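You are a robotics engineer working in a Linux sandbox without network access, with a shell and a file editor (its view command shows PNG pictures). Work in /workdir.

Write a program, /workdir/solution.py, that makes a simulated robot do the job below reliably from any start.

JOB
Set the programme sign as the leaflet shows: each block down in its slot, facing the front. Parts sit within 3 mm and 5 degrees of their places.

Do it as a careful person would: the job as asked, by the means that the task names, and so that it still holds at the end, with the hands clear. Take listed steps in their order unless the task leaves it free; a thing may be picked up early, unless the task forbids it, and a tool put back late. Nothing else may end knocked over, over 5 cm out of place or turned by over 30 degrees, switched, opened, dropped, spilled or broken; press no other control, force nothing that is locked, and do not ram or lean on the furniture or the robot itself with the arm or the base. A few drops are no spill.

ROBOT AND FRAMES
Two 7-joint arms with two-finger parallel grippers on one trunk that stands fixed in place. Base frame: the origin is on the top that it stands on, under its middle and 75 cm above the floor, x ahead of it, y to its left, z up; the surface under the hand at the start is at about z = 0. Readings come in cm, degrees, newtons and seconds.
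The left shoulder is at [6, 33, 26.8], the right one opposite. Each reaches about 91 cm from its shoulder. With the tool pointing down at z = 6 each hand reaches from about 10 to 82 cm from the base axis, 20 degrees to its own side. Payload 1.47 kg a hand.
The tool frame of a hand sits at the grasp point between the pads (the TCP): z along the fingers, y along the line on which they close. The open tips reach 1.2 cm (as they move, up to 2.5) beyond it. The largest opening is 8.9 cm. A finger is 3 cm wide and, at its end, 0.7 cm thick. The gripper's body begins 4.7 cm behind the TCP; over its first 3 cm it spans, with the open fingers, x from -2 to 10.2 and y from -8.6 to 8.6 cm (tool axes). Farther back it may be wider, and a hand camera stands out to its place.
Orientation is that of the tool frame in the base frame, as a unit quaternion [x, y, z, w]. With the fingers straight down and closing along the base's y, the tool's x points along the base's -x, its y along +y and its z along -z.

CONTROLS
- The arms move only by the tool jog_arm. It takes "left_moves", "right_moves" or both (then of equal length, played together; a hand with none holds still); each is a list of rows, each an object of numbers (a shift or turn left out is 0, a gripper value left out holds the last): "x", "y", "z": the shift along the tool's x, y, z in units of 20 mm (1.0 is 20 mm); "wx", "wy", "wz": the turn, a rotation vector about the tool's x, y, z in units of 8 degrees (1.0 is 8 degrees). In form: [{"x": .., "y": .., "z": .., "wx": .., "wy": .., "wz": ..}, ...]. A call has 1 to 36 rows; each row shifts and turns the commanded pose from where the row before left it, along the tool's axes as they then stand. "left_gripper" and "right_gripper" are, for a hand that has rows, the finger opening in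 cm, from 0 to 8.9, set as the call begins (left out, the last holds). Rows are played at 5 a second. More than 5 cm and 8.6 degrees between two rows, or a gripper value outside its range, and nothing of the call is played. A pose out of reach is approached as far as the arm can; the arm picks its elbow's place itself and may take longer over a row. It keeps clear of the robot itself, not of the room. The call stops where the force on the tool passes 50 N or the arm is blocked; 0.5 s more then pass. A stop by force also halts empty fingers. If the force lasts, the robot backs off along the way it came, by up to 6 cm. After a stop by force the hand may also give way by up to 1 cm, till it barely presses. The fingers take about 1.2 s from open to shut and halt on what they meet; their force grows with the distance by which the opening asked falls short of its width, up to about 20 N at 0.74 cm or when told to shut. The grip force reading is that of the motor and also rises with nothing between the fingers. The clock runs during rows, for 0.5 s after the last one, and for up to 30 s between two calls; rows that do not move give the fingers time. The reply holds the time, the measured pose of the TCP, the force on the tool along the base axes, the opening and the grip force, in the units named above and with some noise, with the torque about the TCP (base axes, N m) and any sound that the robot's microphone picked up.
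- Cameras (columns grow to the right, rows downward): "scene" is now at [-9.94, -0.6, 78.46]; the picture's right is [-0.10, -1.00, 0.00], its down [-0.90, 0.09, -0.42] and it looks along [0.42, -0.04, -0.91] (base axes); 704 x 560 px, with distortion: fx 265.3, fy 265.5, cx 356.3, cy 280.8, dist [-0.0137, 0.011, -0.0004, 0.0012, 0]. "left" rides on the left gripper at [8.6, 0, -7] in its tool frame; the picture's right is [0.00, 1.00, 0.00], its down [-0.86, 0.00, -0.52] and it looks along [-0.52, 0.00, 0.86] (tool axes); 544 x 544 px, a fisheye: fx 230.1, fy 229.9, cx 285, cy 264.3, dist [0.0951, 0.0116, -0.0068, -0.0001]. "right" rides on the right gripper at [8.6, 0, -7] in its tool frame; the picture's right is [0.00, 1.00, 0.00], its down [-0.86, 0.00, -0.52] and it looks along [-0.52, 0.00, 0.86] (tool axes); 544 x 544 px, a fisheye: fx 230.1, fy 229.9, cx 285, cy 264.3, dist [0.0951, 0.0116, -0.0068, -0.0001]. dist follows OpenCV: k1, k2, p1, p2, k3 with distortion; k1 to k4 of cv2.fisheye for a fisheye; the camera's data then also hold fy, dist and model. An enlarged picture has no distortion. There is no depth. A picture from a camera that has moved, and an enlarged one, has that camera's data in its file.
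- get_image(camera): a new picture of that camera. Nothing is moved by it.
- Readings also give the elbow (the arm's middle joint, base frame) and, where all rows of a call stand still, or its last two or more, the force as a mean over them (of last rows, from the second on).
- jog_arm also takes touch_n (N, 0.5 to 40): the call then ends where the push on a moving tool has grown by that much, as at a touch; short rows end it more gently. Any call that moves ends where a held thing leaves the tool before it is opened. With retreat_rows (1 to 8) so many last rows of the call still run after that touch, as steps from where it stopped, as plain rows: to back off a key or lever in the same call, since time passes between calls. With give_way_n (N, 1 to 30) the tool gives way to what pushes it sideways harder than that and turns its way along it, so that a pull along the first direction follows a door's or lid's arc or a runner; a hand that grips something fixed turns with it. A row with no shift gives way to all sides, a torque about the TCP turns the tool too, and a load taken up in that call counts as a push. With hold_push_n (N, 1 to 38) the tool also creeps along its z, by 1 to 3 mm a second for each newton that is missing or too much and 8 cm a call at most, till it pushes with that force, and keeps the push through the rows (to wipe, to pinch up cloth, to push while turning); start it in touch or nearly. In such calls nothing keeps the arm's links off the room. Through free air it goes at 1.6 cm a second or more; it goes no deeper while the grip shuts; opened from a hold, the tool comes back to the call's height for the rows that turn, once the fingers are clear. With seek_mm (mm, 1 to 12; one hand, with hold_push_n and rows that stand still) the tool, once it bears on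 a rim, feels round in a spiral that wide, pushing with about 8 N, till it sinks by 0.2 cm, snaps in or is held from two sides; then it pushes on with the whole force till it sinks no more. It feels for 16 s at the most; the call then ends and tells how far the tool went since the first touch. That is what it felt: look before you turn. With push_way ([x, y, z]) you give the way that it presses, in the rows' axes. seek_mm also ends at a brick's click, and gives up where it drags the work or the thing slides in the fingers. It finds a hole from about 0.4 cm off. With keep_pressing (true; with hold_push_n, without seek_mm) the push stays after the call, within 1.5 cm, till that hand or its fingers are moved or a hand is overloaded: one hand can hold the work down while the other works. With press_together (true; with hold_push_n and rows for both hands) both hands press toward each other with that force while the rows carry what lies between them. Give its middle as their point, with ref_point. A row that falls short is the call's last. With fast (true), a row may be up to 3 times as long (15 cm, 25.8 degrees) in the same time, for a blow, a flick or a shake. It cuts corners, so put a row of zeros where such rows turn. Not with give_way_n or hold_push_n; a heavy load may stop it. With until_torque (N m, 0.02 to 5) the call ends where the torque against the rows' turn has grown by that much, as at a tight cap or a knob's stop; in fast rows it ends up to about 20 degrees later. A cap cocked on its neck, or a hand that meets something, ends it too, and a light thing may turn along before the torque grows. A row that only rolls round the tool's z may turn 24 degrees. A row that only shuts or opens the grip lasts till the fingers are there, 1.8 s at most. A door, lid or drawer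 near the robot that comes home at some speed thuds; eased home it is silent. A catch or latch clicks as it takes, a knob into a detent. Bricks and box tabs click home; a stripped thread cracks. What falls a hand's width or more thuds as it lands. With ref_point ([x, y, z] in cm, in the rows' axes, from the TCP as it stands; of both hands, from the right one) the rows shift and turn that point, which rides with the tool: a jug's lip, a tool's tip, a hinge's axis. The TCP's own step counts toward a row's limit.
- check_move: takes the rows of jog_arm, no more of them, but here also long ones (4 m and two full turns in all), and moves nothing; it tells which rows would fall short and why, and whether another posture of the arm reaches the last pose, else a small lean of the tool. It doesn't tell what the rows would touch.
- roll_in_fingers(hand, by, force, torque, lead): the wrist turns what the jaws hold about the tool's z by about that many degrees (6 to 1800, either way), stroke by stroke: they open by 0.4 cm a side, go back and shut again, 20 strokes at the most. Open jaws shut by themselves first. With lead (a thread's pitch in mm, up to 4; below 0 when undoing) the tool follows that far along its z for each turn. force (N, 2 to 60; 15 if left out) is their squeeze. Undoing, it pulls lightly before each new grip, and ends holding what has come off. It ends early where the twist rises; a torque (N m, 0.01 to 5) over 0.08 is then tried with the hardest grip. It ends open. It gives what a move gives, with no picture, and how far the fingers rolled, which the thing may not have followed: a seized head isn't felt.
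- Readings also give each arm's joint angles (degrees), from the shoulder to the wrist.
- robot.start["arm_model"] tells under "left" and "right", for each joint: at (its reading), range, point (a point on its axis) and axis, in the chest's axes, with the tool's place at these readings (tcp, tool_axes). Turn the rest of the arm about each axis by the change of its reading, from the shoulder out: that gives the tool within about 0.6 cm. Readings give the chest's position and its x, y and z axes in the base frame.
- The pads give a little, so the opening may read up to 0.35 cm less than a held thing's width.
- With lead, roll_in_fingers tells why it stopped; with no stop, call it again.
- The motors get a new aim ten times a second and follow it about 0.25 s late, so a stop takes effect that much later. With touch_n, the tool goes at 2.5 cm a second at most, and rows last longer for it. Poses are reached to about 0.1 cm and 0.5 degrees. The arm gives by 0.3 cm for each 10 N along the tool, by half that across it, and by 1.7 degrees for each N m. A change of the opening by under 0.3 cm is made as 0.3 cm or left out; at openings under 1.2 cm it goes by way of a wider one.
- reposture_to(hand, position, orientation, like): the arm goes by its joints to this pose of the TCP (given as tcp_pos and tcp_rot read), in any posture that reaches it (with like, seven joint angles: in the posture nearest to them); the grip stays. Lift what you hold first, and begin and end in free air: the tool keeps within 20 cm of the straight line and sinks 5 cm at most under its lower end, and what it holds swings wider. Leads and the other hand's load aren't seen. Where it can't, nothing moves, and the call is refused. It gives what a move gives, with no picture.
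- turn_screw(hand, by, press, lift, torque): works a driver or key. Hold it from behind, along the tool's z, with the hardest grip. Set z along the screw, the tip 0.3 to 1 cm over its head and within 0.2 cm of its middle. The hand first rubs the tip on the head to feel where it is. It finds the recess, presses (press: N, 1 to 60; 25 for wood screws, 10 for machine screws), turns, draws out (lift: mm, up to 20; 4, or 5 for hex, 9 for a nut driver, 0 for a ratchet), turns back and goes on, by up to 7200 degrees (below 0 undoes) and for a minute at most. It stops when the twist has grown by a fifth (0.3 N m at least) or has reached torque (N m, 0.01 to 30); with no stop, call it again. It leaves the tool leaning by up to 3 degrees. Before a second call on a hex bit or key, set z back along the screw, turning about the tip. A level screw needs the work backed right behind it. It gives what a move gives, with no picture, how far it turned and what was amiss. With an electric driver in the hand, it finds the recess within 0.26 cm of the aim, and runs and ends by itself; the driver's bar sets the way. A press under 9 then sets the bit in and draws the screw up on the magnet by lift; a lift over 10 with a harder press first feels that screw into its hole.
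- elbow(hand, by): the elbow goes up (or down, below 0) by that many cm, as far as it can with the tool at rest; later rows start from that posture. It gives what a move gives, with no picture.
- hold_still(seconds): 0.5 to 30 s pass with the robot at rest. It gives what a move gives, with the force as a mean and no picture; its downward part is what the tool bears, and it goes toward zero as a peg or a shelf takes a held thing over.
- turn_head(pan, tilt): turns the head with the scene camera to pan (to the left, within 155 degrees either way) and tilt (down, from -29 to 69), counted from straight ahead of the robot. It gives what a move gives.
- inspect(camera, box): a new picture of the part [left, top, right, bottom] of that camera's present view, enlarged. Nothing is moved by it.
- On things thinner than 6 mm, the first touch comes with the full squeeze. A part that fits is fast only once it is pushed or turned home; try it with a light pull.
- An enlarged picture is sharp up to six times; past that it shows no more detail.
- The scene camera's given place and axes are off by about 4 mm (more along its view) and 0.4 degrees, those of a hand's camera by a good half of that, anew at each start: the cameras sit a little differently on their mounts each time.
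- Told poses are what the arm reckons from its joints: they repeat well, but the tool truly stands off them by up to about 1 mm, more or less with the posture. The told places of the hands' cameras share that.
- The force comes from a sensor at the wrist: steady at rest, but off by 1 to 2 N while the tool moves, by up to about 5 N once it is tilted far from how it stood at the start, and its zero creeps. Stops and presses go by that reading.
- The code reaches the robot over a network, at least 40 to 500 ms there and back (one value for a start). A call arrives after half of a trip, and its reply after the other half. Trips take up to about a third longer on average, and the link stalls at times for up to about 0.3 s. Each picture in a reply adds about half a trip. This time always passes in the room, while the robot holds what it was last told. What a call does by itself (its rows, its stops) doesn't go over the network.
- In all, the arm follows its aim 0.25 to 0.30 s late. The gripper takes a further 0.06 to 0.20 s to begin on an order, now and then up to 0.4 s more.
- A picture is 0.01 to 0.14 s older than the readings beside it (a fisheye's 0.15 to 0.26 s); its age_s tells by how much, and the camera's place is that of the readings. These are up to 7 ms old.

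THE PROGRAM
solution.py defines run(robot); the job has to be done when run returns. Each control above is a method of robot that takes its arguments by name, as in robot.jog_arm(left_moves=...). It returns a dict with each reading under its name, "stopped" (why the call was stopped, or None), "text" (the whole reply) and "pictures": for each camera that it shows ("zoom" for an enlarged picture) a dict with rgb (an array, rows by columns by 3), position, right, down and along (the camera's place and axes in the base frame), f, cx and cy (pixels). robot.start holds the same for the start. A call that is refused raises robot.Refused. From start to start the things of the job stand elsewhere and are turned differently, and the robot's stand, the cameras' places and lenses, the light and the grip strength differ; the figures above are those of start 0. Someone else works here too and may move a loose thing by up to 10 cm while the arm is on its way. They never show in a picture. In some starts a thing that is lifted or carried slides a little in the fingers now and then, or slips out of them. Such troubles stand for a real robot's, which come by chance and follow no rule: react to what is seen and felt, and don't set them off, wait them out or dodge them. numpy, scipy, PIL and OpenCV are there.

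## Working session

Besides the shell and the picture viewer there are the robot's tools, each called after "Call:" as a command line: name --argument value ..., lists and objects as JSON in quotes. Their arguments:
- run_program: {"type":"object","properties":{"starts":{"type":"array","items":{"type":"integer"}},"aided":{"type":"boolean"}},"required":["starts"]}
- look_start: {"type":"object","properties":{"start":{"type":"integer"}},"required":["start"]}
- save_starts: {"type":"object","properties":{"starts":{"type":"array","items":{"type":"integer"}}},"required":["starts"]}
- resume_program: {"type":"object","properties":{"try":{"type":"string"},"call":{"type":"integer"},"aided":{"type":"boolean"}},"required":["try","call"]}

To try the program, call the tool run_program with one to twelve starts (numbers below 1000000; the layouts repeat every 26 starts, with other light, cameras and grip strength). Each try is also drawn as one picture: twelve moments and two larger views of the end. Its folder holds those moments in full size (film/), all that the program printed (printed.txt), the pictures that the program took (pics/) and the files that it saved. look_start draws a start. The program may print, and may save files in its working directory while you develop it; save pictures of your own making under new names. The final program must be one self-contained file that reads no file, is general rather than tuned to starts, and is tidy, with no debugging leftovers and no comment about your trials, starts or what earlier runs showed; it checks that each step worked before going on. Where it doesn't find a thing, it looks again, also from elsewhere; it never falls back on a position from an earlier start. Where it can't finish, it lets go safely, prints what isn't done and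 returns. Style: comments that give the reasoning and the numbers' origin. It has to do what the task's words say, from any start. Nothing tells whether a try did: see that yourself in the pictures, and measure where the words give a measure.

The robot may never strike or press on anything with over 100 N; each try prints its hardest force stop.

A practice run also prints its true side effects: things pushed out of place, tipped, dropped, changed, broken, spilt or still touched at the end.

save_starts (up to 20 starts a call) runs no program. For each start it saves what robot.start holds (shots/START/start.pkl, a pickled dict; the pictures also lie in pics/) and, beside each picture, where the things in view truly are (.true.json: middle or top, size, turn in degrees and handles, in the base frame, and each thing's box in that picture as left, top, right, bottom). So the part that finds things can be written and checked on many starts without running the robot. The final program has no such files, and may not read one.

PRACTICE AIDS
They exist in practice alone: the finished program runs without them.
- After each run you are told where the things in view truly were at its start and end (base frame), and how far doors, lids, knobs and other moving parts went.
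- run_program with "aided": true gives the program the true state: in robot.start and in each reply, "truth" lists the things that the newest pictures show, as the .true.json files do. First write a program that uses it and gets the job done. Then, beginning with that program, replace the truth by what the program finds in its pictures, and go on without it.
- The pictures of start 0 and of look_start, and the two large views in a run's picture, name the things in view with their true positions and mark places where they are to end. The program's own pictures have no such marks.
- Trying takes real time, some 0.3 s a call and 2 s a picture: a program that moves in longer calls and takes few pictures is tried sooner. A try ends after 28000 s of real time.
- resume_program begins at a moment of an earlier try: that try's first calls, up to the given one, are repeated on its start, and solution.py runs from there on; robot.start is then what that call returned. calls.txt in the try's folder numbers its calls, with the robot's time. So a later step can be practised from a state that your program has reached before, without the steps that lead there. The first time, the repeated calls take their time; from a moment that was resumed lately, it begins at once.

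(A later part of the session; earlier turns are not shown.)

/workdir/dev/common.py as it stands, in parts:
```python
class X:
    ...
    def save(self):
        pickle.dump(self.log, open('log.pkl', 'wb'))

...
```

View /workdir/runs/041_start5767/film.png

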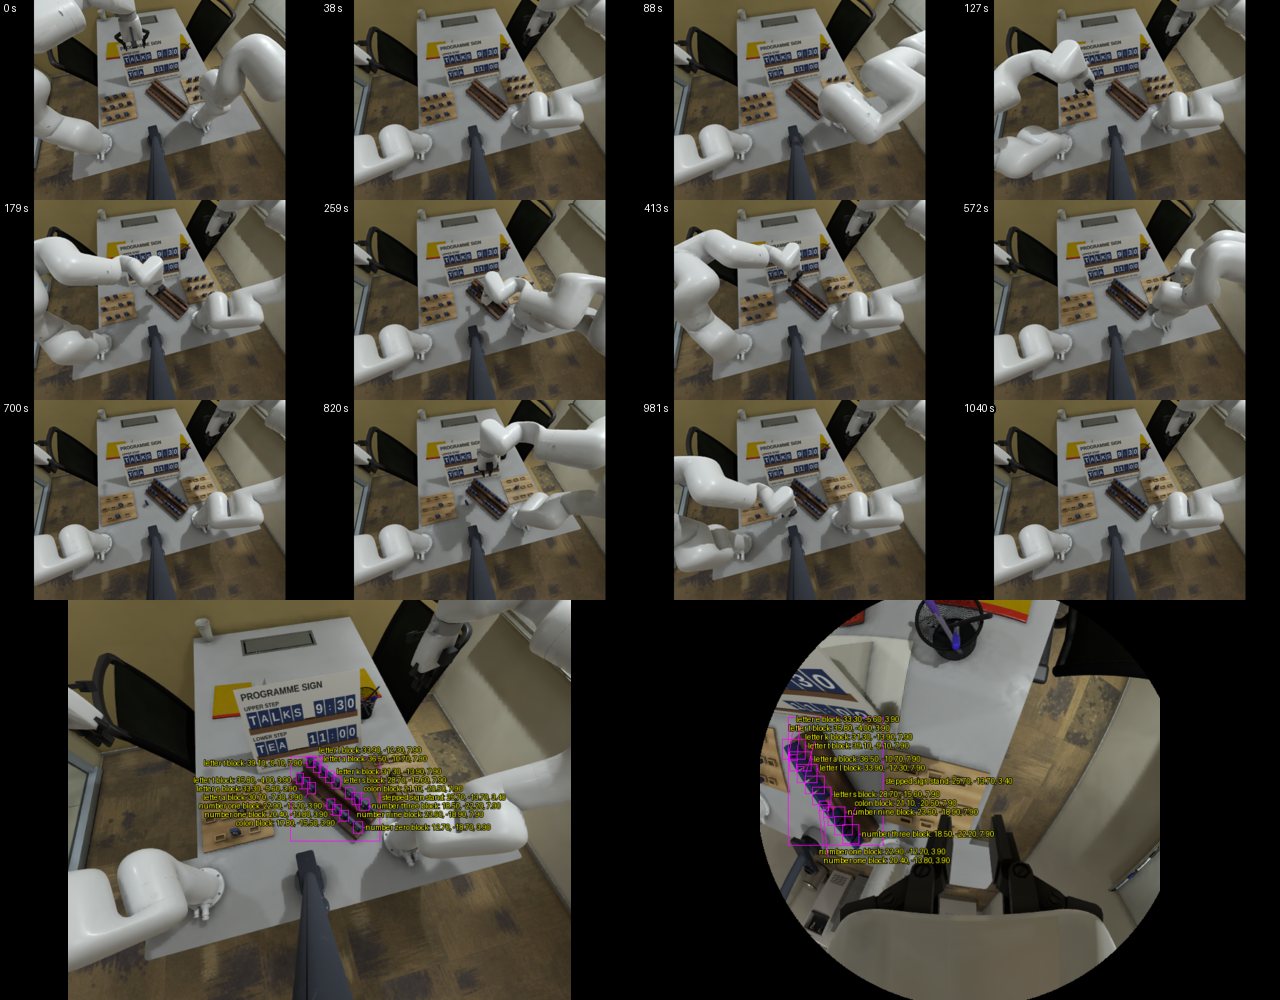

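View /workdir/runs/041_start5821/film.png

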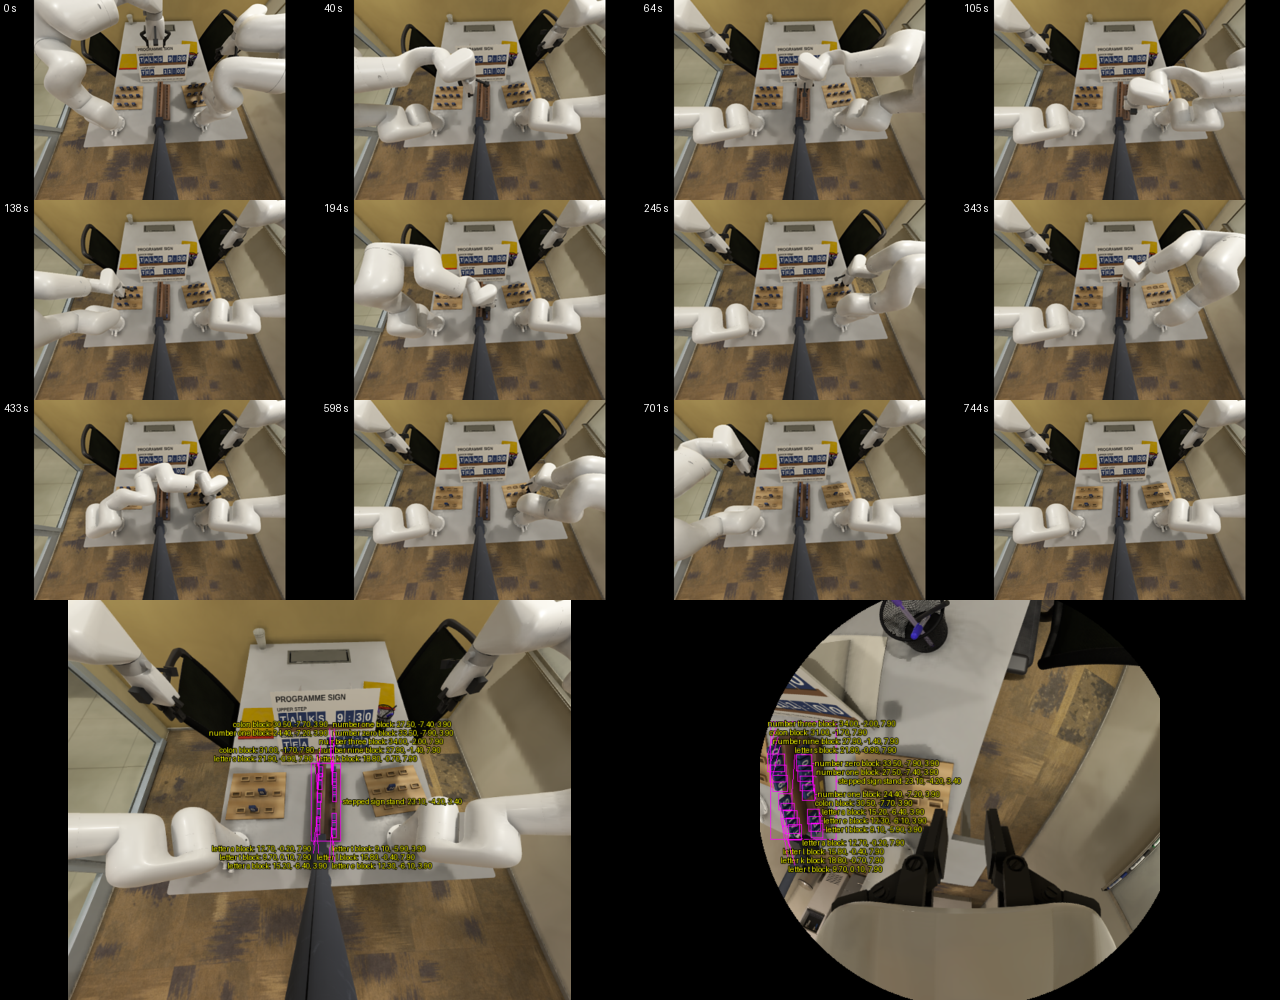

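View /workdir/runs/041_start5875/film.png

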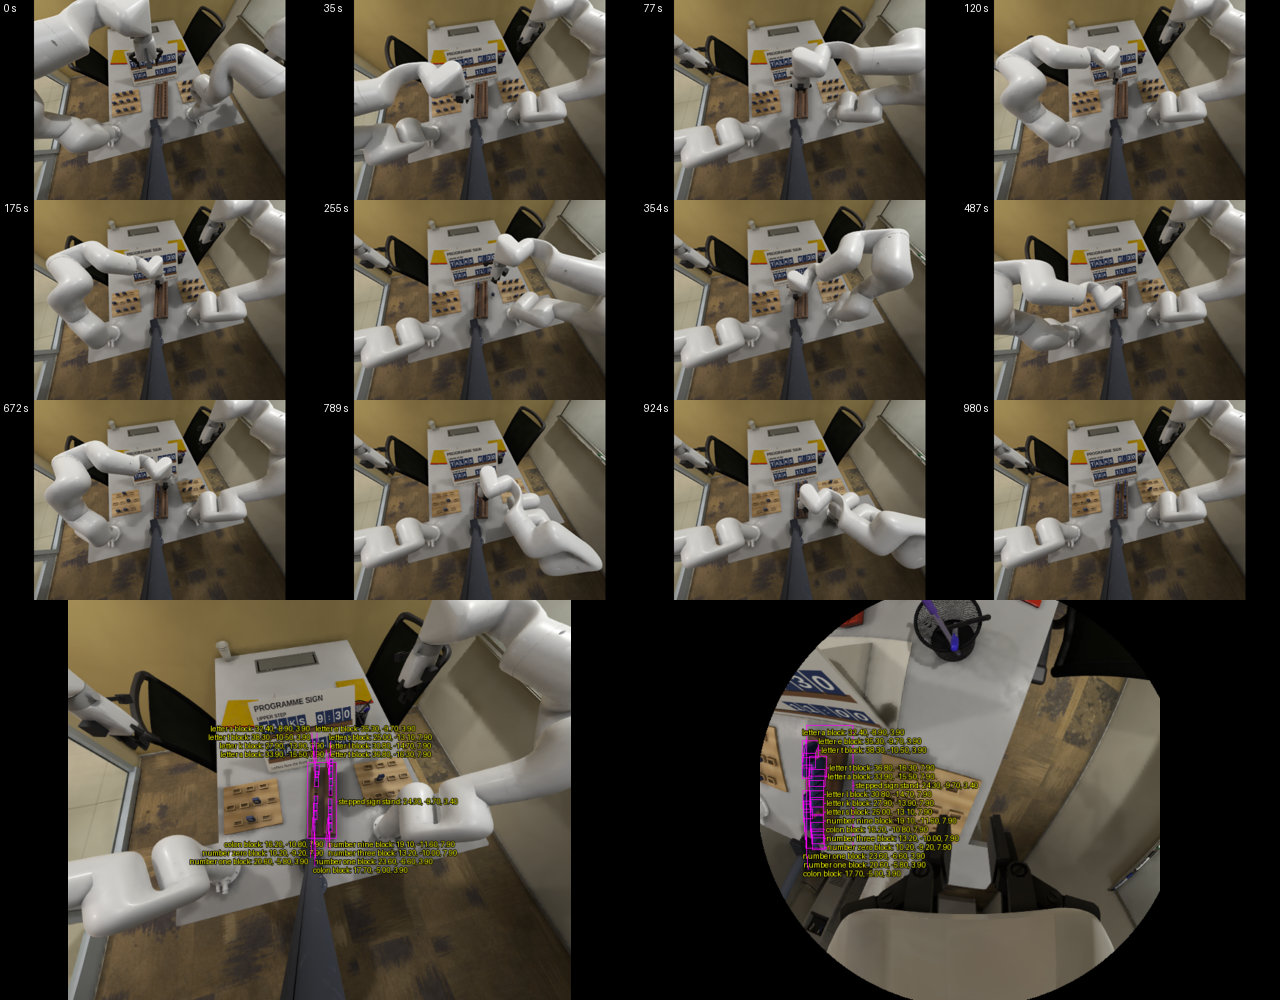

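```bash
cd /workdir; sed -n 1405,1621p solution.py
```

```text
            # Look from beside the row, where no other block stands behind the held one.
            camera = apply(seat @ inv(arm.held), arm.mount[:3, 3])[0]
            lookout = shift(np.clip(camera, -13, 13) - camera, 4.9 * np.sign(seat[1, 3]) - seat[1, 3]) @ seat
            ways = (self.carrying(arm, arm.tool, self.stand @ end @ inv(arm.held), arm.held, self.relief())
                    for end in (lookout, seat))
            way = next((way[:-1] for way in ways if way and arm.can_follow(way[:-1])), None)
            if way is None:
                break
            arm.move(way)
            seen = self.watch_stand(arm)
            if seen is None:
                continue
            arm.held = block_in_hand(arm.look(Box(arm.tool @ arm.held, BLOCK + 1.5).corners()), arm.tool, arm.held)
            tool = frame((seen @ seat)[:3, 3], self.stand[:3, :3]) @ inv(arm.held)
            above, ready = at_height(tool, arm.tool[2, 3]), raised(tool, DEPTH + 0.4)
            if not (arm.fits(tool, self.relief(), 2 * BLOCK[1], 2 * BLOCK[1] + 1, margin=0.03, spare=-1)
                    and arm.can_follow([above, tool])):
                break
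            arm.move([above])
            if arm.feel(ready) < 0.2:
                arm.settle(ready)
            # The slot leaves 0.6 mm a side, less than the arm's own error, so the block may land on the rim.
            # A push may ease it over the rounded edge. Only then feel round: inside the slot that tugs the stand.
            if arm.feel(raised(tool, -0.3)) > 0.55:
                arm.press([STILL] * 4, 8)
            if arm.tool[2, 3] - tool[2, 3] > 0.5:
                arm.press([STILL] * 3, 8, seek_mm=4)
            if -0.4 < arm.tool[2, 3] - tool[2, 3] < DEPTH - 0.4:    # it may have slid down in the fingers since
                arm.set_fingers(2 * BLOCK[1] + 1)
                self.check_seated(arm, slot)
                return
        self.failed.append((arm, self.stand @ seat @ inv(arm.held)))

    def check_seated(self, arm, slot):
        arm.jog(arm.rows([raised(arm.tool, 4)]) + [STILL])  # after a press it may end a little aside
        arm.move([raised(arm.tool, 2)], 2 * BLOCK[1] + SPARE)
        seat = self.stand @ slot_pose(slot)
        view = arm.look(Box(seat, BLOCK + 1.2).corners())
        found = best_block([view], [(seat, True)], (0.3, 0.3, 0.3, 2, 2, 2), stand_boxes(self.stand, self.filled)[2:])
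        if found.quality < 0.5 or distance(found.pose, seat) > DEPTH / 2:
            raise Surprise('the block does not sit in its slot')
        self.filled.add(slot)

    def set_down(self, arm, slot, planned=None):
        """Sets the held block down by touch, as planned or else wherever it can; returns its pose."""
        relief, grip = self.relief(), inv(arm.held)
        first = [] if planned is None else [(planned, self.carrying(arm, arm.tool, planned @ grip, arm.held, relief))]
        others = (way for kinds in self.rests(slot) for way in self.ways(arm, arm.tool, grip, kinds, relief))
        for goal, way in itertools.chain(first, others):
            if way and arm.can_follow(way):
                arm.move(way[:-1])
                arm.move([raised(way[-1], 2.5)])
                if abs(self.let_go(arm, raised(way[-1], -1.0)) - 1.0) > 0.4:
                    raise Surprise('the block did not come down as it was held')
                return goal
        raise Surprise('there is no place to set the block down')

    def let_go(self, arm, lowest):
        """Lowers the held block till it bears on something, and leaves it; returns how far short of `lowest`."""
        short = arm.feel(lowest)
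        if short > 0.5 and not arm.stopped:     # it is still in the air
            arm.enter(arm.tool)
            raise Surprise('the block cannot be lowered there')
        arm.set_fingers(arm.opening + 1)
        arm.move([raised(arm.tool, HOVER)])
        return short

    def free_hands(self):
        """Puts down what a hand still holds: on the bare table, or failing that just where it is."""
        for arm in self.arms:
            try:
                if arm.held is not None:
                    self.set_down(arm, min(self.tiles))
            except Surprise:
                if arm.held is not None:
                    self.let_go(arm, at_height(arm.tool, 2.5))

    def step(self):
        """Moves one block on; False if none can be moved. One that has twice defied the hand waits for more room."""
        for patience in (2, np.inf):
            for slot, block in self.tasks():
                if sum(distance(tool, block.pose) < 5 for _, tool in self.failed) < patience and self.fill(slot, block):
                    return True
        return False

    def tasks(self):
        """Slots with their blocks: fallen blocks first, as they are in the way, then slots that a hand can get at."""
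        for block in self.fallen():
            slots = [slot for slot in self.open_slots() if slot in block.slots or not block.slots]
            if slots:
                yield max(slots, key=lambda slot: self.sits_in(slot, block)), block
        for slot in self.open_slots():
            block, seat = self.block_for(slot), self.stand @ slot_pose(slot)
            relief = self.relief(block)
            if block and any(arm.fits(seat @ grip, relief, 2 * BLOCK[1], 2 * BLOCK[1] + 1)
                             for _, grip in grips(seat) if can_insert(grip) for arm in self.arms):
                yield slot, block

    def sits_in(self, slot, block):
        seat = self.stand @ slot_pose(slot)
        return slot in block.slots and distance(block.pose, seat) < 0.45 and angle(block.pose, seat) < 6

    def fill(self, slot, block):
        """Brings the block one step nearer to the slot; False if it is stuck for now."""
        if self.sits_in(slot, block):
            self.blocks.remove(block)
            self.filled.add(slot)
            return True
        self.tries[slot] += 1
        while not self.bring(block, slot):
            if not self.make_room(block):
                block.stuck = not self.shove(block)
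                break
        self.tries[slot] -= block.stuck
        return not block.stuck

    def shove(self, block):
        """Moves a block that the fingers can't get round to where they can."""
        if block.pocketed:
            return False
        relief, centre = self.relief(block), block.pose[:3, 3]
        # It may graze things, but is not to run into any, fall farther than off a tray, or near the table's edge.
        body = Box(block.pose, BLOCK - 0.25).skin(0.5)
        foot = np.array([[*centre[:2], body[:, 2].min() - BOARD - 0.65]])
        body = body[relief.free(body)]      # the rest only seems to be inside something
        edge = heading(block.pose[:3, abs(block.pose[2, :3]).argmin()])     # a narrow gap runs along its edges
        steps = [apply(turn(z=edge + yaw), (length, 0, 0)) for length in (2, 4, 7) for yaw in range(0, 360, 15)]
        steps = [step for step in steps
                 if not relief.clears(foot + step) and abs(centre + step)[1] < max(abs(centre[1]), 35)
                 and all(relief.clears(body + part * step) for part in np.linspace(0.2, 1, 9))]
        freeing = (step for step in steps
                   if any(self.holds(Block(shift(*step) @ block.pose, False, 0), relief, self.stand)))
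        unreached = []
        for step in itertools.chain(freeing, self.random.permutation(steps)):
            for (on_top, tool, end), arm in itertools.product(strokes(block.pose, step), self.nearest_arms(centre)):
                if (not all(arm.fits(raised(tool + part * (end - tool), 0.2 * on_top), relief, 0, 0)
                            for part in np.linspace(0, 1, 6))
                        or any(who is arm and angle(pose, tool) < 20 for who, pose in unreached)):
                    continue
                if not (self.approach(arm, tool) and arm.can_follow([raised(tool, HOVER), tool, end])):
                    unreached.append((arm, tool))
                    continue
                arm.move([raised(tool, HOVER), raised(tool, 2.5)], opening=0)
                if on_top and abs(arm.feel(raised(tool, -1.0)) - 1.0) < 0.7:
                    arm.press(arm.rows([shift(*step) @ arm.tool], 0.4) + [STILL] * 2, 3)
                elif not on_top and arm.feel(tool) < 0.3:
                    arm.feel(end)
                block.pose, block.examined = shift(*(arm.tool - tool)[:2, 3]) @ block.pose, False
                arm.move([raised(arm.tool, HOVER)])
                return True
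        return False

    def make_room(self, block):
        """Takes a set block out to the table, if the few next to a fallen one keep the hand from it."""
        seats = {slot: self.stand @ slot_pose(slot) for slot in self.filled}
        near = sorted((slot for slot in seats if distance(seats[slot], block.pose) < 9),
                      key=lambda slot: distance(seats[slot], block.pose))
        if block.pocketed or not any(self.holds(block, self.relief(block, near), self.stand)):
            return False
        for slot in near:
            neighbour = Block(seats[slot], True, 1.0)
            self.filled.remove(slot)
            self.blocks.append(neighbour)
            if self.bring(neighbour, slot):
                return True
            self.blocks.remove(neighbour)
            self.filled.add(slot)
        return False

    def bring(self, block, slot):
        """Brings the block to the slot if it is known to belong there and can go, else to the bare table."""
        planned = self.plan(block, slot)
        if planned is None:
            return False
        hold, goal = planned
        self.pick(block, *hold)
        if goal is None:
            self.insert(hold.arm, slot)
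        if hold.arm.held is not None:
            block.pose = self.set_down(hold.arm, slot, goal)
            # Once it stands, an unread block shows both its faces.
            block.pocketed, block.examined = False, bool(block.slots) or not block.upright()
            self.blocks.append(block)
        return True

    def open_slots(self):
        """The slots still worth a try, the lower step first: blocks on the upper one are in the hand's way."""
        return sorted(slot for slot in self.tiles if slot not in self.filled and self.tries[slot] < PICKS)


def run(robot):
    job, idle = Job(robot), 0
    troubles = (Surprise, robot.Refused, np.linalg.LinAlgError)     # a fit can fail outright on a poor picture
    for _ in range(SURVEYS):
        try:
            job.free_hands()
            job.survey()
            if not job.open_slots() or idle > 1:
                break
            steps = 0
            while job.step():
                steps += 1
            idle = 0 if steps else idle + 1
            job.failed.clear()      # with all else done there is more room, and they are worth another try
        except troubles as trouble:
            print('Looking again:', trouble)
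    else:
        with contextlib.suppress(*troubles):
            job.free_hands()
            for arm in job.arms:
                arm.park()
    missing = ['%s step, slot %d' % (('lower', 'upper')[step], column + 1)
               for step, column in sorted(set(job.tiles) - job.filled)]
    if not job.tiles:
        print('Not done: the leaflet could not be read.')
    else:
        print('Not done: ' + '; '.join(missing) if missing else 'The sign is set.')
```

```bash
cd /workdir; sed -n 440,729p runs/041_start5767/calls.txt | cut -c1-150 | head -150; python3 - <<'E'
from PIL import Image
ims=[Image.open(f'/workdir/runs/041_start5767/film/{n}.png').convert('RGB') for n in ['07_572s','08_700s','09_820s','11_1040s']]
print(ims[0].size)
w,h=ims[0].size
c=[im.crop((int(w*.2),int(h*.3),int(w*.8),int(h*.75))).resize((int(w*.6*2),int(h*.45*2)),Image.LANCZOS) for im in ims]
W,H=c[0].size
o=Image.new('RGB',(2*W,2*H))
for i,x in enumerate(c): o.paste(x,((i%2)*W,(i//2)*H))
o.save('/workdir/dev/b5767.png')
E
```

```text
440 632.7 s check_move
441 632.8 s check_move
442 636.0 s jog_arm
443 636.0 s inspect
444 637.4 s jog_arm
445 639.6 s jog_arm
446 640.9 s jog_arm
447 642.9 s jog_arm
448 643.0 s check_move
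449 647.2 s jog_arm
450 647.3 s get_image
451 647.4 s inspect
452 647.6 s check_move
453 648.8 s jog_arm
454 651.4 s jog_arm
455 652.6 s jog_arm
456 653.9 s jog_arm
457 655.3 s jog_arm
458 657.3 s jog_arm
459 658.3 s jog_arm
460 659.6 s jog_arm
461 659.6 s inspect
462 662.4 s jog_arm
463 664.4 s reposture_to
464 664.5 s check_move
465 664.6 s check_move
466 666.4 s jog_arm
467 666.5 s inspect
468 667.8 s jog_arm
469 670.1 s jog_arm
470 671.3 s jog_arm
471 673.3 s jog_arm
472 673.4 s check_move
473 679.8 s jog_arm
474 679.9 s get_image
475 680.0 s inspect
476 680.2 s check_move
477 682.3 s check_move
478 688.7 s jog_arm
479 690.3 s jog_arm
480 692.4 s jog_arm
481 694.2 s jog_arm
482 695.7 s jog_arm
483 697.3 s jog_arm
484 700.3 s reposture_to
485 700.4 s get_image
486 700.8 s inspect
487 701.2 s inspect
488 701.4 s inspect
489 701.5 s inspect
490 701.9 s inspect
491 704.3 s reposture_to
492 704.4 s check_move
493 706.6 s jog_arm
494 706.7 s get_image
495 706.8 s inspect
496 708.9 s jog_arm
497 713.4 s reposture_to
498 713.4 s check_move
499 715.3 s jog_arm
500 715.3 s get_image
501 715.5 s inspect
502 717.5 s jog_arm
503 720.4 s reposture_to
504 720.5 s check_move
505 722.3 s jog_arm
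506 722.4 s get_image
507 722.5 s inspect
508 724.8 s jog_arm
509 728.7 s reposture_to
510 728.8 s check_move
511 730.8 s jog_arm
512 730.9 s get_image
513 731.0 s inspect
514 733.7 s jog_arm
515 737.1 s reposture_to
516 737.2 s check_move
517 739.0 s jog_arm
518 739.1 s get_image
519 740.6 s jog_arm
520 744.1 s reposture_to
521 747.2 s reposture_to
522 747.3 s check_move
523 749.0 s jog_arm
524 749.1 s get_image
525 750.2 s jog_arm
526 752.6 s reposture_to
527 752.7 s check_move
528 754.0 s reposture_to
529 754.0 s check_move
530 761.2 s reposture_to
531 761.2 s check_move
532 767.9 s reposture_to
533 768.1 s check_move
534 771.6 s reposture_to
535 774.4 s reposture_to
536 774.5 s check_move
537 778.1 s reposture_to
538 781.6 s reposture_to
539 781.7 s check_move
540 783.3 s reposture_to
541 783.4 s check_move
542 784.6 s reposture_to
543 784.7 s check_move
544 786.3 s reposture_to
545 786.4 s check_move
546 792.9 s reposture_to
547 793.0 s check_move
548 797.1 s reposture_to
549 800.0 s reposture_to
550 800.1 s check_move
551 801.5 s reposture_to
552 801.6 s check_move
553 804.0 s reposture_to
554 804.0 s check_move
555 806.2 s reposture_to
556 810.0 s reposture_to
557 810.0 s check_move
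558 811.9 s jog_arm
559 811.9 s get_image
560 813.3 s jog_arm
561 816.4 s reposture_to
562 816.4 s check_move
563 818.5 s jog_arm
564 818.5 s get_image
565 820.2 s jog_arm
566 822.7 s reposture_to
567 822.9 s check_move
568 825.3 s jog_arm
569 825.4 s get_image
570 828.0 s jog_arm
571 831.3 s reposture_to
572 833.4 s reposture_to
573 833.5 s check_move
574 835.1 s jog_arm
575 835.2 s get_image
576 837.3 s jog_arm
577 840.7 s reposture_to
578 840.8 s check_move
579 842.8 s jog_arm
580 842.8 s get_image
581 844.7 s jog_arm
582 847.8 s reposture_to
583 851.9 s reposture_to
584 852.2 s check_move
585 854.0 s jog_arm
586 854.1 s get_image
587 856.2 s jog_arm
588 860.1 s reposture_to
589 862.7 s reposture_to
(640, 400)
```

View /workdir/dev/b5767.png

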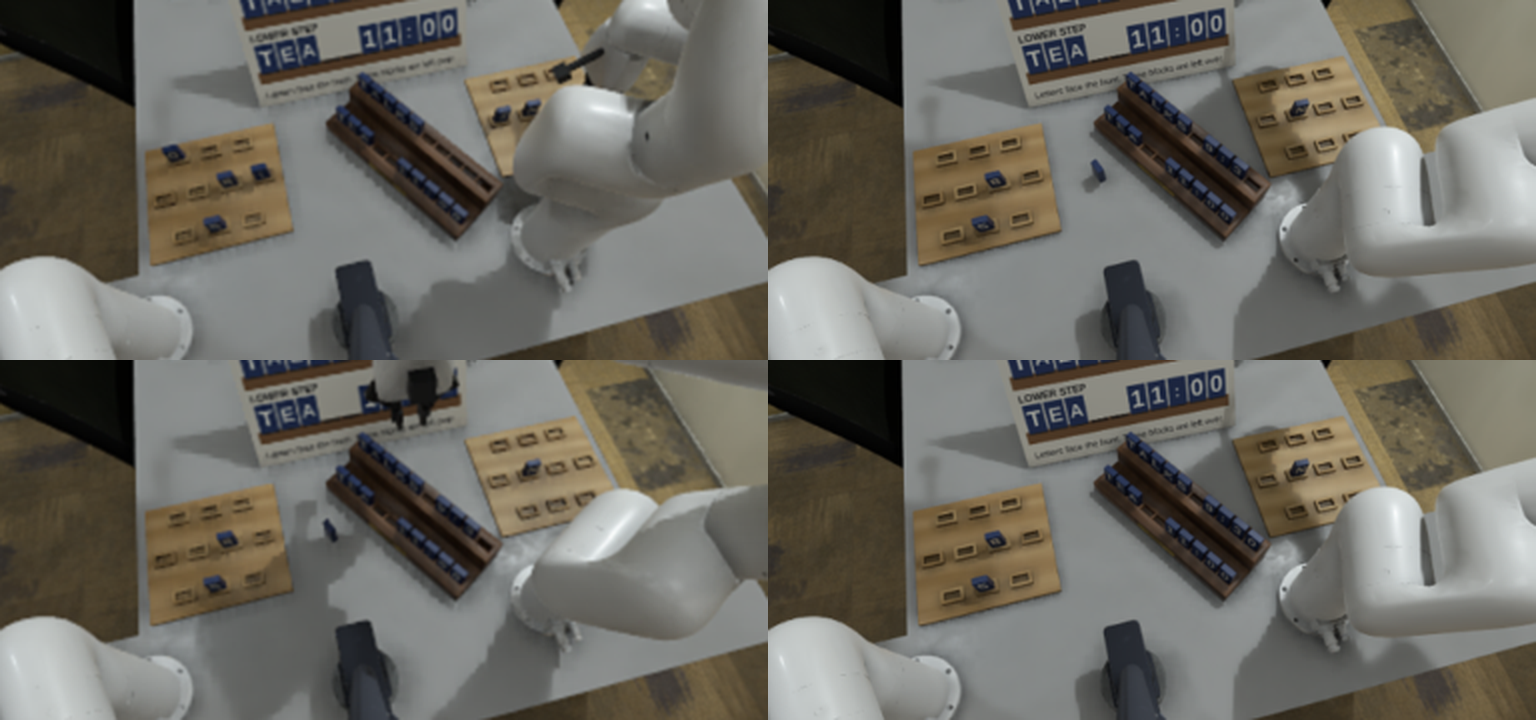

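```bash
cd /workdir; sed -n 590,729p runs/041_start5767/calls.txt | cut -c1-150 | paste - - - ; sed -n 1,440p runs/041_start5767/calls.txt | awk '{printf "%s:%s:%s ", $1,$2,substr($4,1,3)} NR%12==0{print ""}'
```

```text
590 862.8 s check_move	591 864.4 s jog_arm	592 864.5 s get_image
593 865.5 s jog_arm	594 868.0 s reposture_to	595 871.0 s reposture_to
596 871.1 s check_move	597 873.0 s jog_arm	598 873.0 s get_image
599 875.1 s jog_arm	600 878.9 s reposture_to	601 881.0 s reposture_to
602 881.0 s check_move	603 882.9 s jog_arm	604 882.9 s get_image
605 883.1 s inspect	606 884.3 s jog_arm	607 888.0 s reposture_to
608 888.1 s check_move	609 889.9 s jog_arm	610 890.0 s get_image
611 890.1 s inspect	612 892.1 s jog_arm	613 896.1 s reposture_to
614 898.3 s reposture_to	615 898.4 s check_move	616 900.2 s jog_arm
617 900.3 s get_image	618 900.4 s inspect	619 901.8 s jog_arm
620 904.7 s reposture_to	621 904.8 s check_move	622 906.8 s jog_arm
623 906.9 s get_image	624 907.0 s inspect	625 909.3 s jog_arm
626 912.9 s reposture_to	627 915.0 s reposture_to	628 915.1 s check_move
629 916.9 s jog_arm	630 917.0 s get_image	631 917.2 s inspect
632 918.6 s jog_arm	633 922.0 s reposture_to	634 922.2 s check_move
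635 924.0 s jog_arm	636 924.1 s get_image	637 924.3 s inspect
638 926.5 s jog_arm	639 930.2 s reposture_to	640 930.3 s get_image
641 930.6 s inspect	642 931.0 s inspect	643 931.1 s inspect
644 931.3 s inspect	645 931.6 s inspect	646 934.0 s reposture_to
647 934.1 s check_move	648 936.3 s jog_arm	649 936.4 s get_image
650 936.5 s inspect	651 938.4 s jog_arm	652 942.9 s reposture_to
653 942.9 s check_move	654 944.8 s jog_arm	655 944.8 s get_image
656 944.9 s inspect	657 947.1 s jog_arm	658 952.6 s reposture_to
659 952.7 s check_move	660 952.8 s check_move	661 954.8 s jog_arm
662 954.9 s inspect	663 956.2 s jog_arm	664 958.5 s jog_arm
665 959.7 s jog_arm	666 961.7 s jog_arm	667 961.8 s check_move
668 969.4 s jog_arm	669 969.5 s get_image	670 969.6 s inspect
671 969.8 s check_move	672 971.8 s check_move	673 975.2 s jog_arm
674 976.6 s jog_arm	675 978.8 s jog_arm	676 980.6 s jog_arm
677 982.0 s jog_arm	678 983.7 s jog_arm	679 986.5 s reposture_to
680 986.5 s get_image	681 987.0 s inspect	682 987.3 s inspect
683 987.5 s inspect	684 987.6 s inspect	685 988.0 s inspect
686 992.0 s reposture_to	687 992.1 s check_move	688 993.9 s jog_arm
689 994.0 s get_image	690 994.1 s inspect	691 995.8 s jog_arm
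692 999.6 s reposture_to	693 999.6 s check_move	694 1001.5 s jog_arm
695 1001.5 s get_image	696 1001.7 s inspect	697 1003.9 s jog_arm
698 1005.5 s reposture_to	699 1005.6 s check_move	700 1005.6 s check_move
701 1007.5 s jog_arm	702 1007.5 s inspect	703 1008.9 s jog_arm
704 1011.1 s jog_arm	705 1012.3 s jog_arm	706 1014.4 s jog_arm
707 1014.4 s check_move	708 1019.2 s jog_arm	709 1019.3 s get_image
710 1019.5 s inspect	711 1019.6 s check_move	712 1020.9 s jog_arm
713 1023.5 s jog_arm	714 1024.7 s jog_arm	715 1025.9 s jog_arm
716 1027.3 s jog_arm	717 1030.7 s jog_arm	718 1032.5 s jog_arm
719 1033.7 s jog_arm	720 1034.9 s jog_arm	721 1035.0 s inspect
722 1036.5 s jog_arm	723 1038.5 s reposture_to	724 1038.6 s get_image
725 1038.9 s inspect	726 1039.3 s inspect	727 1039.4 s inspect
728 1039.6 s inspect	729 1039.8 s inspect	
1:2.2:jog 2:5.9:rep 3:9.7:rep 4:9.8:get 5:10.0:ins 6:10.4:ins 7:13.2:jog 8:15.6:rep 9:15.6:che 10:17.9:jog 11:17.9:get 12:20.6:jog 
13:23.2:rep 14:23.3:che 15:25.5:jog 16:25.6:get 17:28.0:jog 18:30.6:rep 19:30.7:che 20:32.9:jog 21:33.0:get 22:35.6:jog 23:38.4:rep 24:40.8:jog 
25:44.9:rep 26:44.9:che 27:46.4:jog 28:46.4:get 29:48.2:jog 30:54.4:rep 31:54.5:che 32:55.9:jog 33:56.0:get 34:57.5:jog 35:60.2:rep 36:60.3:che 
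37:61.9:jog 38:62.0:get 39:63.7:jog 40:66.3:rep 41:66.4:che 42:68.1:jog 43:68.2:get 44:69.8:jog 45:72.2:rep 46:72.3:get 47:72.6:ins 48:73.1:ins 
49:73.3:ins 50:73.5:ins 51:75.2:ins 52:80.5:rep 53:80.6:che 54:82.5:jog 55:82.5:get 56:82.7:ins 57:84.1:jog 58:87.6:rep 59:87.7:che 60:89.5:jog 
61:89.6:get 62:89.7:ins 63:92.2:jog 64:95.9:rep 65:99.1:rep 66:99.2:che 67:99.3:che 68:101.1:jog 69:101.2:ins 70:102.6:jog 71:104.8:jog 72:106.0:jog 
73:108.0:jog 74:108.1:che 75:112.1:jog 76:112.2:get 77:112.3:ins 78:112.5:che 79:114.2:jog 80:117.0:jog 81:118.2:jog 82:119.5:jog 83:120.9:jog 84:122.5:jog 
85:123.7:jog 86:125.0:jog 87:125.0:ins 88:127.4:jog 89:128.9:rep 90:129.0:che 91:129.1:che 92:130.9:jog 93:131.0:ins 94:132.4:jog 95:134.6:jog 96:135.8:jog 
97:137.8:jog 98:137.9:che 99:142.9:jog 100:143.0:get 101:143.1:ins 102:143.3:che 103:144.7:jog 104:147.5:jog 105:148.8:jog 106:150.1:jog 107:151.5:jog 108:155.7:jog 
109:157.5:jog 110:158.5:jog 111:159.7:jog 112:159.8:ins 113:162.2:jog 114:164.8:rep 115:164.8:che 116:164.9:che 117:168.2:jog 118:168.3:ins 119:169.7:jog 120:171.9:jog 
121:173.1:jog 122:175.1:jog 123:175.2:che 124:179.2:jog 125:179.3:get 126:179.5:ins 127:179.7:che 128:180.9:jog 129:183.7:jog 130:184.9:jog 131:186.2:jog 132:187.6:jog 
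133:193.2:jog 134:195.1:jog 135:196.3:jog 136:197.5:jog 137:197.6:ins 138:200.0:jog 139:202.7:rep 140:205.3:rep 141:205.4:che 142:205.5:che 143:207.3:jog 144:207.4:ins 
145:208.8:jog 146:211.0:jog 147:213.0:jog 148:213.1:che 149:217.5:jog 150:217.6:get 151:217.8:ins 152:217.9:che 153:219.2:jog 154:222.0:jog 155:223.2:jog 156:224.5:jog 
157:225.9:jog 158:231.2:jog 159:232.8:jog 160:233.8:jog 161:235.0:jog 162:235.1:ins 163:236.8:jog 164:239.7:rep 165:239.8:che 166:239.9:che 167:241.7:jog 168:241.8:ins 
169:243.2:jog 170:245.4:jog 171:246.7:jog 172:248.7:jog 173:248.8:che 174:254.7:jog 175:254.7:get 176:254.9:ins 177:255.1:che 178:256.3:jog 179:259.1:jog 180:260.3:jog 
181:262.4:jog 182:264.2:jog 183:265.4:jog 184:266.7:jog 185:266.7:ins 186:268.6:jog 187:271.3:rep 188:275.4:rep 189:275.4:che 190:275.5:che 191:279.4:jog 192:280.3:elb 
193:280.4:ins 194:281.7:jog 195:282.7:elb 196:284.9:jog 197:286.1:jog 198:287.0:elb 199:289.0:jog 200:289.1:che 201:294.8:jog 202:294.9:get 203:295.0:ins 204:295.2:che 
205:296.4:jog 206:299.2:jog 207:300.4:jog 208:301.7:jog 209:303.1:jog 210:306.1:jog 211:307.8:jog 212:308.8:jog 213:310.1:jog 214:310.1:ins 215:312.5:jog 216:315.4:rep 
217:318.4:rep 218:318.5:che 219:318.5:che 220:320.4:jog 221:320.4:ins 222:321.8:jog 223:324.1:jog 224:325.3:jog 225:327.3:jog 226:327.4:che 227:333.0:jog 228:333.1:get 
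229:333.2:ins 230:333.4:che 231:334.6:jog 232:337.4:jog 233:338.7:jog 234:340.4:jog 235:342.0:jog 236:343.0:jog 237:344.2:jog 238:344.3:ins 239:345.9:jog 240:348.6:rep 
241:348.6:che 242:348.7:che 243:350.5:jog 244:350.6:ins 245:352.0:jog 246:354.2:jog 247:355.4:jog 248:357.4:jog 249:357.5:che 250:363.3:jog 251:363.4:get 252:363.5:ins 
253:363.7:che 254:364.9:jog 255:367.7:jog 256:368.9:jog 257:370.9:jog 258:372.8:jog 259:374.0:jog 260:375.2:jog 261:375.3:ins 262:377.1:jog 263:379.8:rep 264:383.3:rep 
265:383.4:che 266:383.5:che 267:385.3:jog 268:385.4:ins 269:386.8:jog 270:389.0:jog 271:390.2:jog 272:392.2:jog 273:392.3:che 274:397.7:jog 275:397.8:get 276:397.9:ins 
277:398.1:che 278:399.7:jog 279:400.9:jog 280:402.2:jog 281:403.4:jog 282:404.8:jog 283:411.5:jog 284:413.3:jog 285:414.3:jog 286:415.5:jog 287:415.6:ins 288:418.0:jog 
289:420.6:rep 290:423.7:rep 291:423.8:che 292:423.8:che 293:425.6:jog 294:425.8:ins 295:427.1:jog 296:429.3:jog 297:430.5:jog 298:432.6:jog 299:432.7:che 300:437.8:jog 
301:437.9:get 302:438.0:ins 303:438.2:che 304:439.4:jog 305:442.1:jog 306:443.3:jog 307:444.5:jog 308:446.0:jog 309:447.8:jog 310:449.0:jog 311:450.2:jog 312:450.3:ins 
313:451.7:jog 314:454.5:rep 315:457.3:rep 316:457.4:che 317:457.4:che 318:459.3:jog 319:459.4:ins 320:460.7:jog 321:463.1:jog 322:464.3:jog 323:466.4:jog 324:466.5:che 
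325:472.1:jog 326:472.1:get 327:472.3:ins 328:472.4:che 329:473.7:jog 330:476.3:jog 331:477.5:jog 332:479.2:jog 333:481.0:jog 334:482.2:jog 335:483.4:jog 336:483.5:ins 
337:485.7:jog 338:488.4:rep 339:490.6:rep 340:490.7:che 341:490.8:che 342:493.6:jog 343:493.7:ins 344:495.1:jog 345:497.3:jog 346:498.5:jog 347:500.5:jog 348:500.6:che 
349:506.4:jog 350:506.5:get 351:506.6:ins 352:506.8:che 353:508.0:jog 354:510.6:jog 355:511.8:jog 356:513.0:jog 357:514.4:jog 358:517.1:jog 359:519.0:jog 360:520.2:jog 
361:521.4:jog 362:521.5:ins 363:522.9:jog 364:525.6:rep 365:528.6:rep 366:528.7:che 367:528.8:che 368:530.6:jog 369:530.7:ins 370:532.0:jog 371:534.2:jog 372:535.5:jog 
373:537.5:jog 374:537.6:che 375:543.2:jog 376:543.3:get 377:543.4:ins 378:543.6:che 379:544.8:jog 380:547.4:jog 381:548.6:jog 382:550.3:jog 383:552.1:jog 384:553.1:jog 
385:554.3:jog 386:554.4:ins 387:556.8:jog 388:559.5:rep 389:563.5:rep 390:563.6:che 391:563.6:che 392:565.5:jog 393:565.5:ins 394:566.9:jog 395:569.1:jog 396:570.4:jog 
397:572.4:jog 398:572.5:che 399:577.5:jog 400:577.6:get 401:577.7:ins 402:577.9:che 403:579.1:jog 404:581.7:jog 405:582.9:jog 406:584.1:jog 407:585.5:jog 408:589.0:jog 
409:590.6:jog 410:592.1:jog 411:593.3:jog 412:593.4:ins 413:594.8:jog 414:597.6:rep 415:601.0:rep 416:601.1:che 417:601.1:che 418:603.0:jog 419:603.0:ins 420:604.4:jog 
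421:606.6:jog 422:607.8:jog 423:610.0:jog 424:610.1:che 425:615.5:jog 426:615.6:get 427:615.8:ins 428:616.0:che 429:617.2:jog 430:619.8:jog 431:621.0:jog 432:622.2:jog 
433:623.6:jog 434:625.9:jog 435:626.9:jog 436:628.1:jog 437:628.2:ins 438:630.6:jog 439:632.6:rep 440:632.7:che 
```

```bash
cd /workdir; grep -n "^PICKS\|^SURVEYS" solution.py; python3 -c "print(5767%26,[s for s in range(7000,7120) if s%26==5767%26])"; ls runs | sed 's/.*start//' | sort -n | uniq | tr '\n' ' '
```

```text
941:PICKS = 24          # for one slot; each time its block falls face down, it needs up to five more
942:SURVEYS = 40        # looks at the whole table: two would do, and each surprise costs one more
21 [7015, 7041, 7067, 7093, 7119]
0 1 2 3 4 5 6 7 8 9 10 11 12 13 14 15 16 17 018.py 18 019.py 19 020.py 20 21 022.py 22 023.py 23 024.py 24 025.py 25 026.py 027.py 028.py 29 30 031.py 032.py 033.py 33 034.py 035.py 35 036.py 037.py 37 038.py 039.py 40 42 43 46 48 49 50 66 1040 1119 1198 1277 1356 1435 1514 1593 1672 2843 2870 2897 2924 2951 2978 3005 3032 3059 3086 3113 3140 3167 3194 3221 3248 3275 4006 4009 4015 4018 4023 4028 4108 4109 4111 4112 4114 4115 4116 4118 4221 4224 4225 4227 4228 4229 4230 4232 5200 5227 5254 5281 5308 5335 5362 5389 5416 5443 5470 5497 5524 5551 5578 5605 5632 5659 5686 5713 5740 5767 5794 5821 5848 5875 
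```

```bash
cd /workdir; sed -n 1290,1404p solution.py
```

```text
        places = [shift(*spot) @ turn(z=self.random.uniform(0, 360)) for spot, _ in spots
                  if relief.clears(level_grid(spot + 0.1 * UP, 2.5, 0.6).reshape(-1, 3))]

        def suited(kind, holds):
            return [place @ kind for place in places
                    if any(arm.fits(place @ kind @ grip, relief, width_in(grip), width_in(grip) + SPARE, spare=3)
                           for arm, grip in holds)]

        standing = suited(STANDING, [(arm, grip) for arm in self.arms for grip in PLUMB
                                     if arm.may_reach(seat @ grip, 1)])
        yield [standing]
        yield [suited(kind, [(arm, grip) for grip in righting_grips(kind) for arm in self.arms
                             if any(self.ways(arm, None, grip, [standing], relief))]) for kind in LYING]
        yield [[place @ kind for place in places] for kind in LYING]

    def ways(self, arm, start, grip, kinds, relief):
        """A few goals of each kind at which the hand, holding the block so, has room; each with the way there."""
        width = width_in(grip)
        for goals in kinds:
            if goals and above_table(goals[0], grip):
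                roomy = (goal for goal in goals if arm.fits(goal @ grip, relief, width, width + 1))
                for goal in itertools.islice(roomy, 4):
                    way = self.carrying(arm, goal @ grip if start is None else start, goal @ grip, inv(grip), relief)
                    if way:
                        yield goal, way

    def failures(self, arm, tool):
        return sum(who is arm and distance(pose, tool) < 1 and angle(pose, tool) < 10 for who, pose in self.failed)

    def holds(self, block, relief, seat):
        """The ways to take the block for which there is room and that have not failed before, best first."""
        ways = [(cost + farther + 2 * tight + 3 * self.failures(arm, seat @ grip),
                 Hold(arm, grip, width_in(grip) + spare))
                for cost, grip in grips(block.pose) for tight, spare in enumerate((SPARE, SPARE / 2))
                for farther, arm in enumerate(self.nearest_arms(block.pose[:3, 3]))
                if not self.failures(arm, block.pose @ grip)]
        return (hold for _, hold in sorted(ways, key=lambda way: way[0])
                if hold.arm.fits(block.pose @ hold.grip, relief, width_in(hold.grip), hold.opening))

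    def plan(self, block, slot):
        """Chooses hold and goal, and brings the arm to its entry pose. The goal None is the slot."""
        relief, seat = self.relief(block), self.stand @ slot_pose(slot)
        unreached = []
        for rank, kinds in enumerate(itertools.chain([[[seat] * (slot in block.slots)]], self.rests(slot, block))):
            if not block.slots:     # either end may be its top
                kinds = kinds + [[goal @ turn(y=180) for goal in goals] for goals in kinds]
            for arm, grip, opening in self.holds(block, relief, seat) if any(kinds) else ():
                tool = block.pose @ grip
                if any(who is arm and angle(pose, tool) < 5 for who, pose in unreached):
                    continue
                if rank == 0 and (not can_insert(grip) or self.failures(arm, seat @ grip) > 1):
                    continue
                for goal, way in self.ways(arm, tool, grip, kinds, relief):
                    if max(map(arm.stretch, way)) > STRETCH - 0.4:      # the block may be that much farther off
                        continue
                    if not self.approach(arm, tool):
                        unreached.append((arm, tool))
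                        break
                    if arm.can_follow([raised(tool, HOVER), tool, *way]):
                        return Hold(arm, grip, opening), goal if rank else None
        return None

    # ------------------------------------------------------------ handling

    def pick(self, block, arm, grip, opening):
        """Measures the block from just above it and takes it."""
        self.failed.append((arm, block.pose @ grip))    # struck off again if all goes well
        arm.move([raised(block.pose @ grip, HOVER + 3), raised(block.pose @ grip, HOVER)], width_in(grip) + SPARE)
        view = arm.look(Box(block.pose, BLOCK + 1.2).corners())
        # The head camera errs by up to 0.4 cm; farther off it may be another block, in a tray that was moved.
        guesses = [(shift(x, y) @ block.pose, block.pocketed) for x, y in itertools.product((0, -0.3, 0.3), repeat=2)]
        found = best_block([view], guesses, RESTING, self.screens(block))
        if found.quality > GOOD_FIT and distance(found.pose, block.pose) < 0.8:
            block.pose = found.pose
        elif block.pocketed or found.quality < 0.4:     # a loose one was measured from several sides already
            raise Surprise('a block is not where it was')
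        self.note_pocket(block)
        tool = block.pose @ grip
        arm.move([raised(tool, 3.2)], opening)
        if arm.feel(tool) > 0.3:
            raise Surprise('the fingers did not get down to the block')
        arm.settle(tool)
        off = inv(arm.tool) @ tool
        arm.set_fingers(0)
        if not -0.4 < arm.opening - width_in(grip) < 0.2:    # the pads give by up to 0.35 cm
            arm.set_fingers(opening)
            raise Surprise('the fingers did not close on the block')
        # The pads square and centre the block; an error along them stays.
        arm.held = shift(off[0, 3], 0, off[2, 3]) @ turn(y=turn_of(off)[1]) @ inv(grip)
        self.blocks.remove(block)
        self.failed.pop()

    def watch_stand(self, arm):
        """The stand as the hand's camera sees it from close by; None if it has been moved.

        From there all slots look alike, so the fit begins at the last known pose. In doubt the
        hand rises till the stand's ends are in view.
        """
        screens = [self.sheet(), Box(arm.tool @ arm.held, BLOCK + 0.7)]
        pose, quality = fit_stand(arm.look(), [self.stand], self.filled, screens)
        if quality < STAND_FIT or distance(pose, self.stand) > 0.6 or angle(pose, self.stand) > 2:
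            low = arm.tool
            arm.move([raised(low, 10) if arm.may_reach(raised(low, 10), 2) else arm.entry(low)])
            found = self.find_stand(arm.look(), [Box(arm.tool @ arm.held, BLOCK + 0.7)])
            if distance(found, pose) > 0.6 or angle(found, pose) > 2:
                self.stand = level(found)
                return None
            arm.move([low])
        self.stand = level(pose)
        return pose

    def insert(self, arm, slot):
        """Carries the held block to its slot and feels it in; where it won't go, it stays in the hand."""
        seat = slot_pose(slot)
        for _ in range(3):
```

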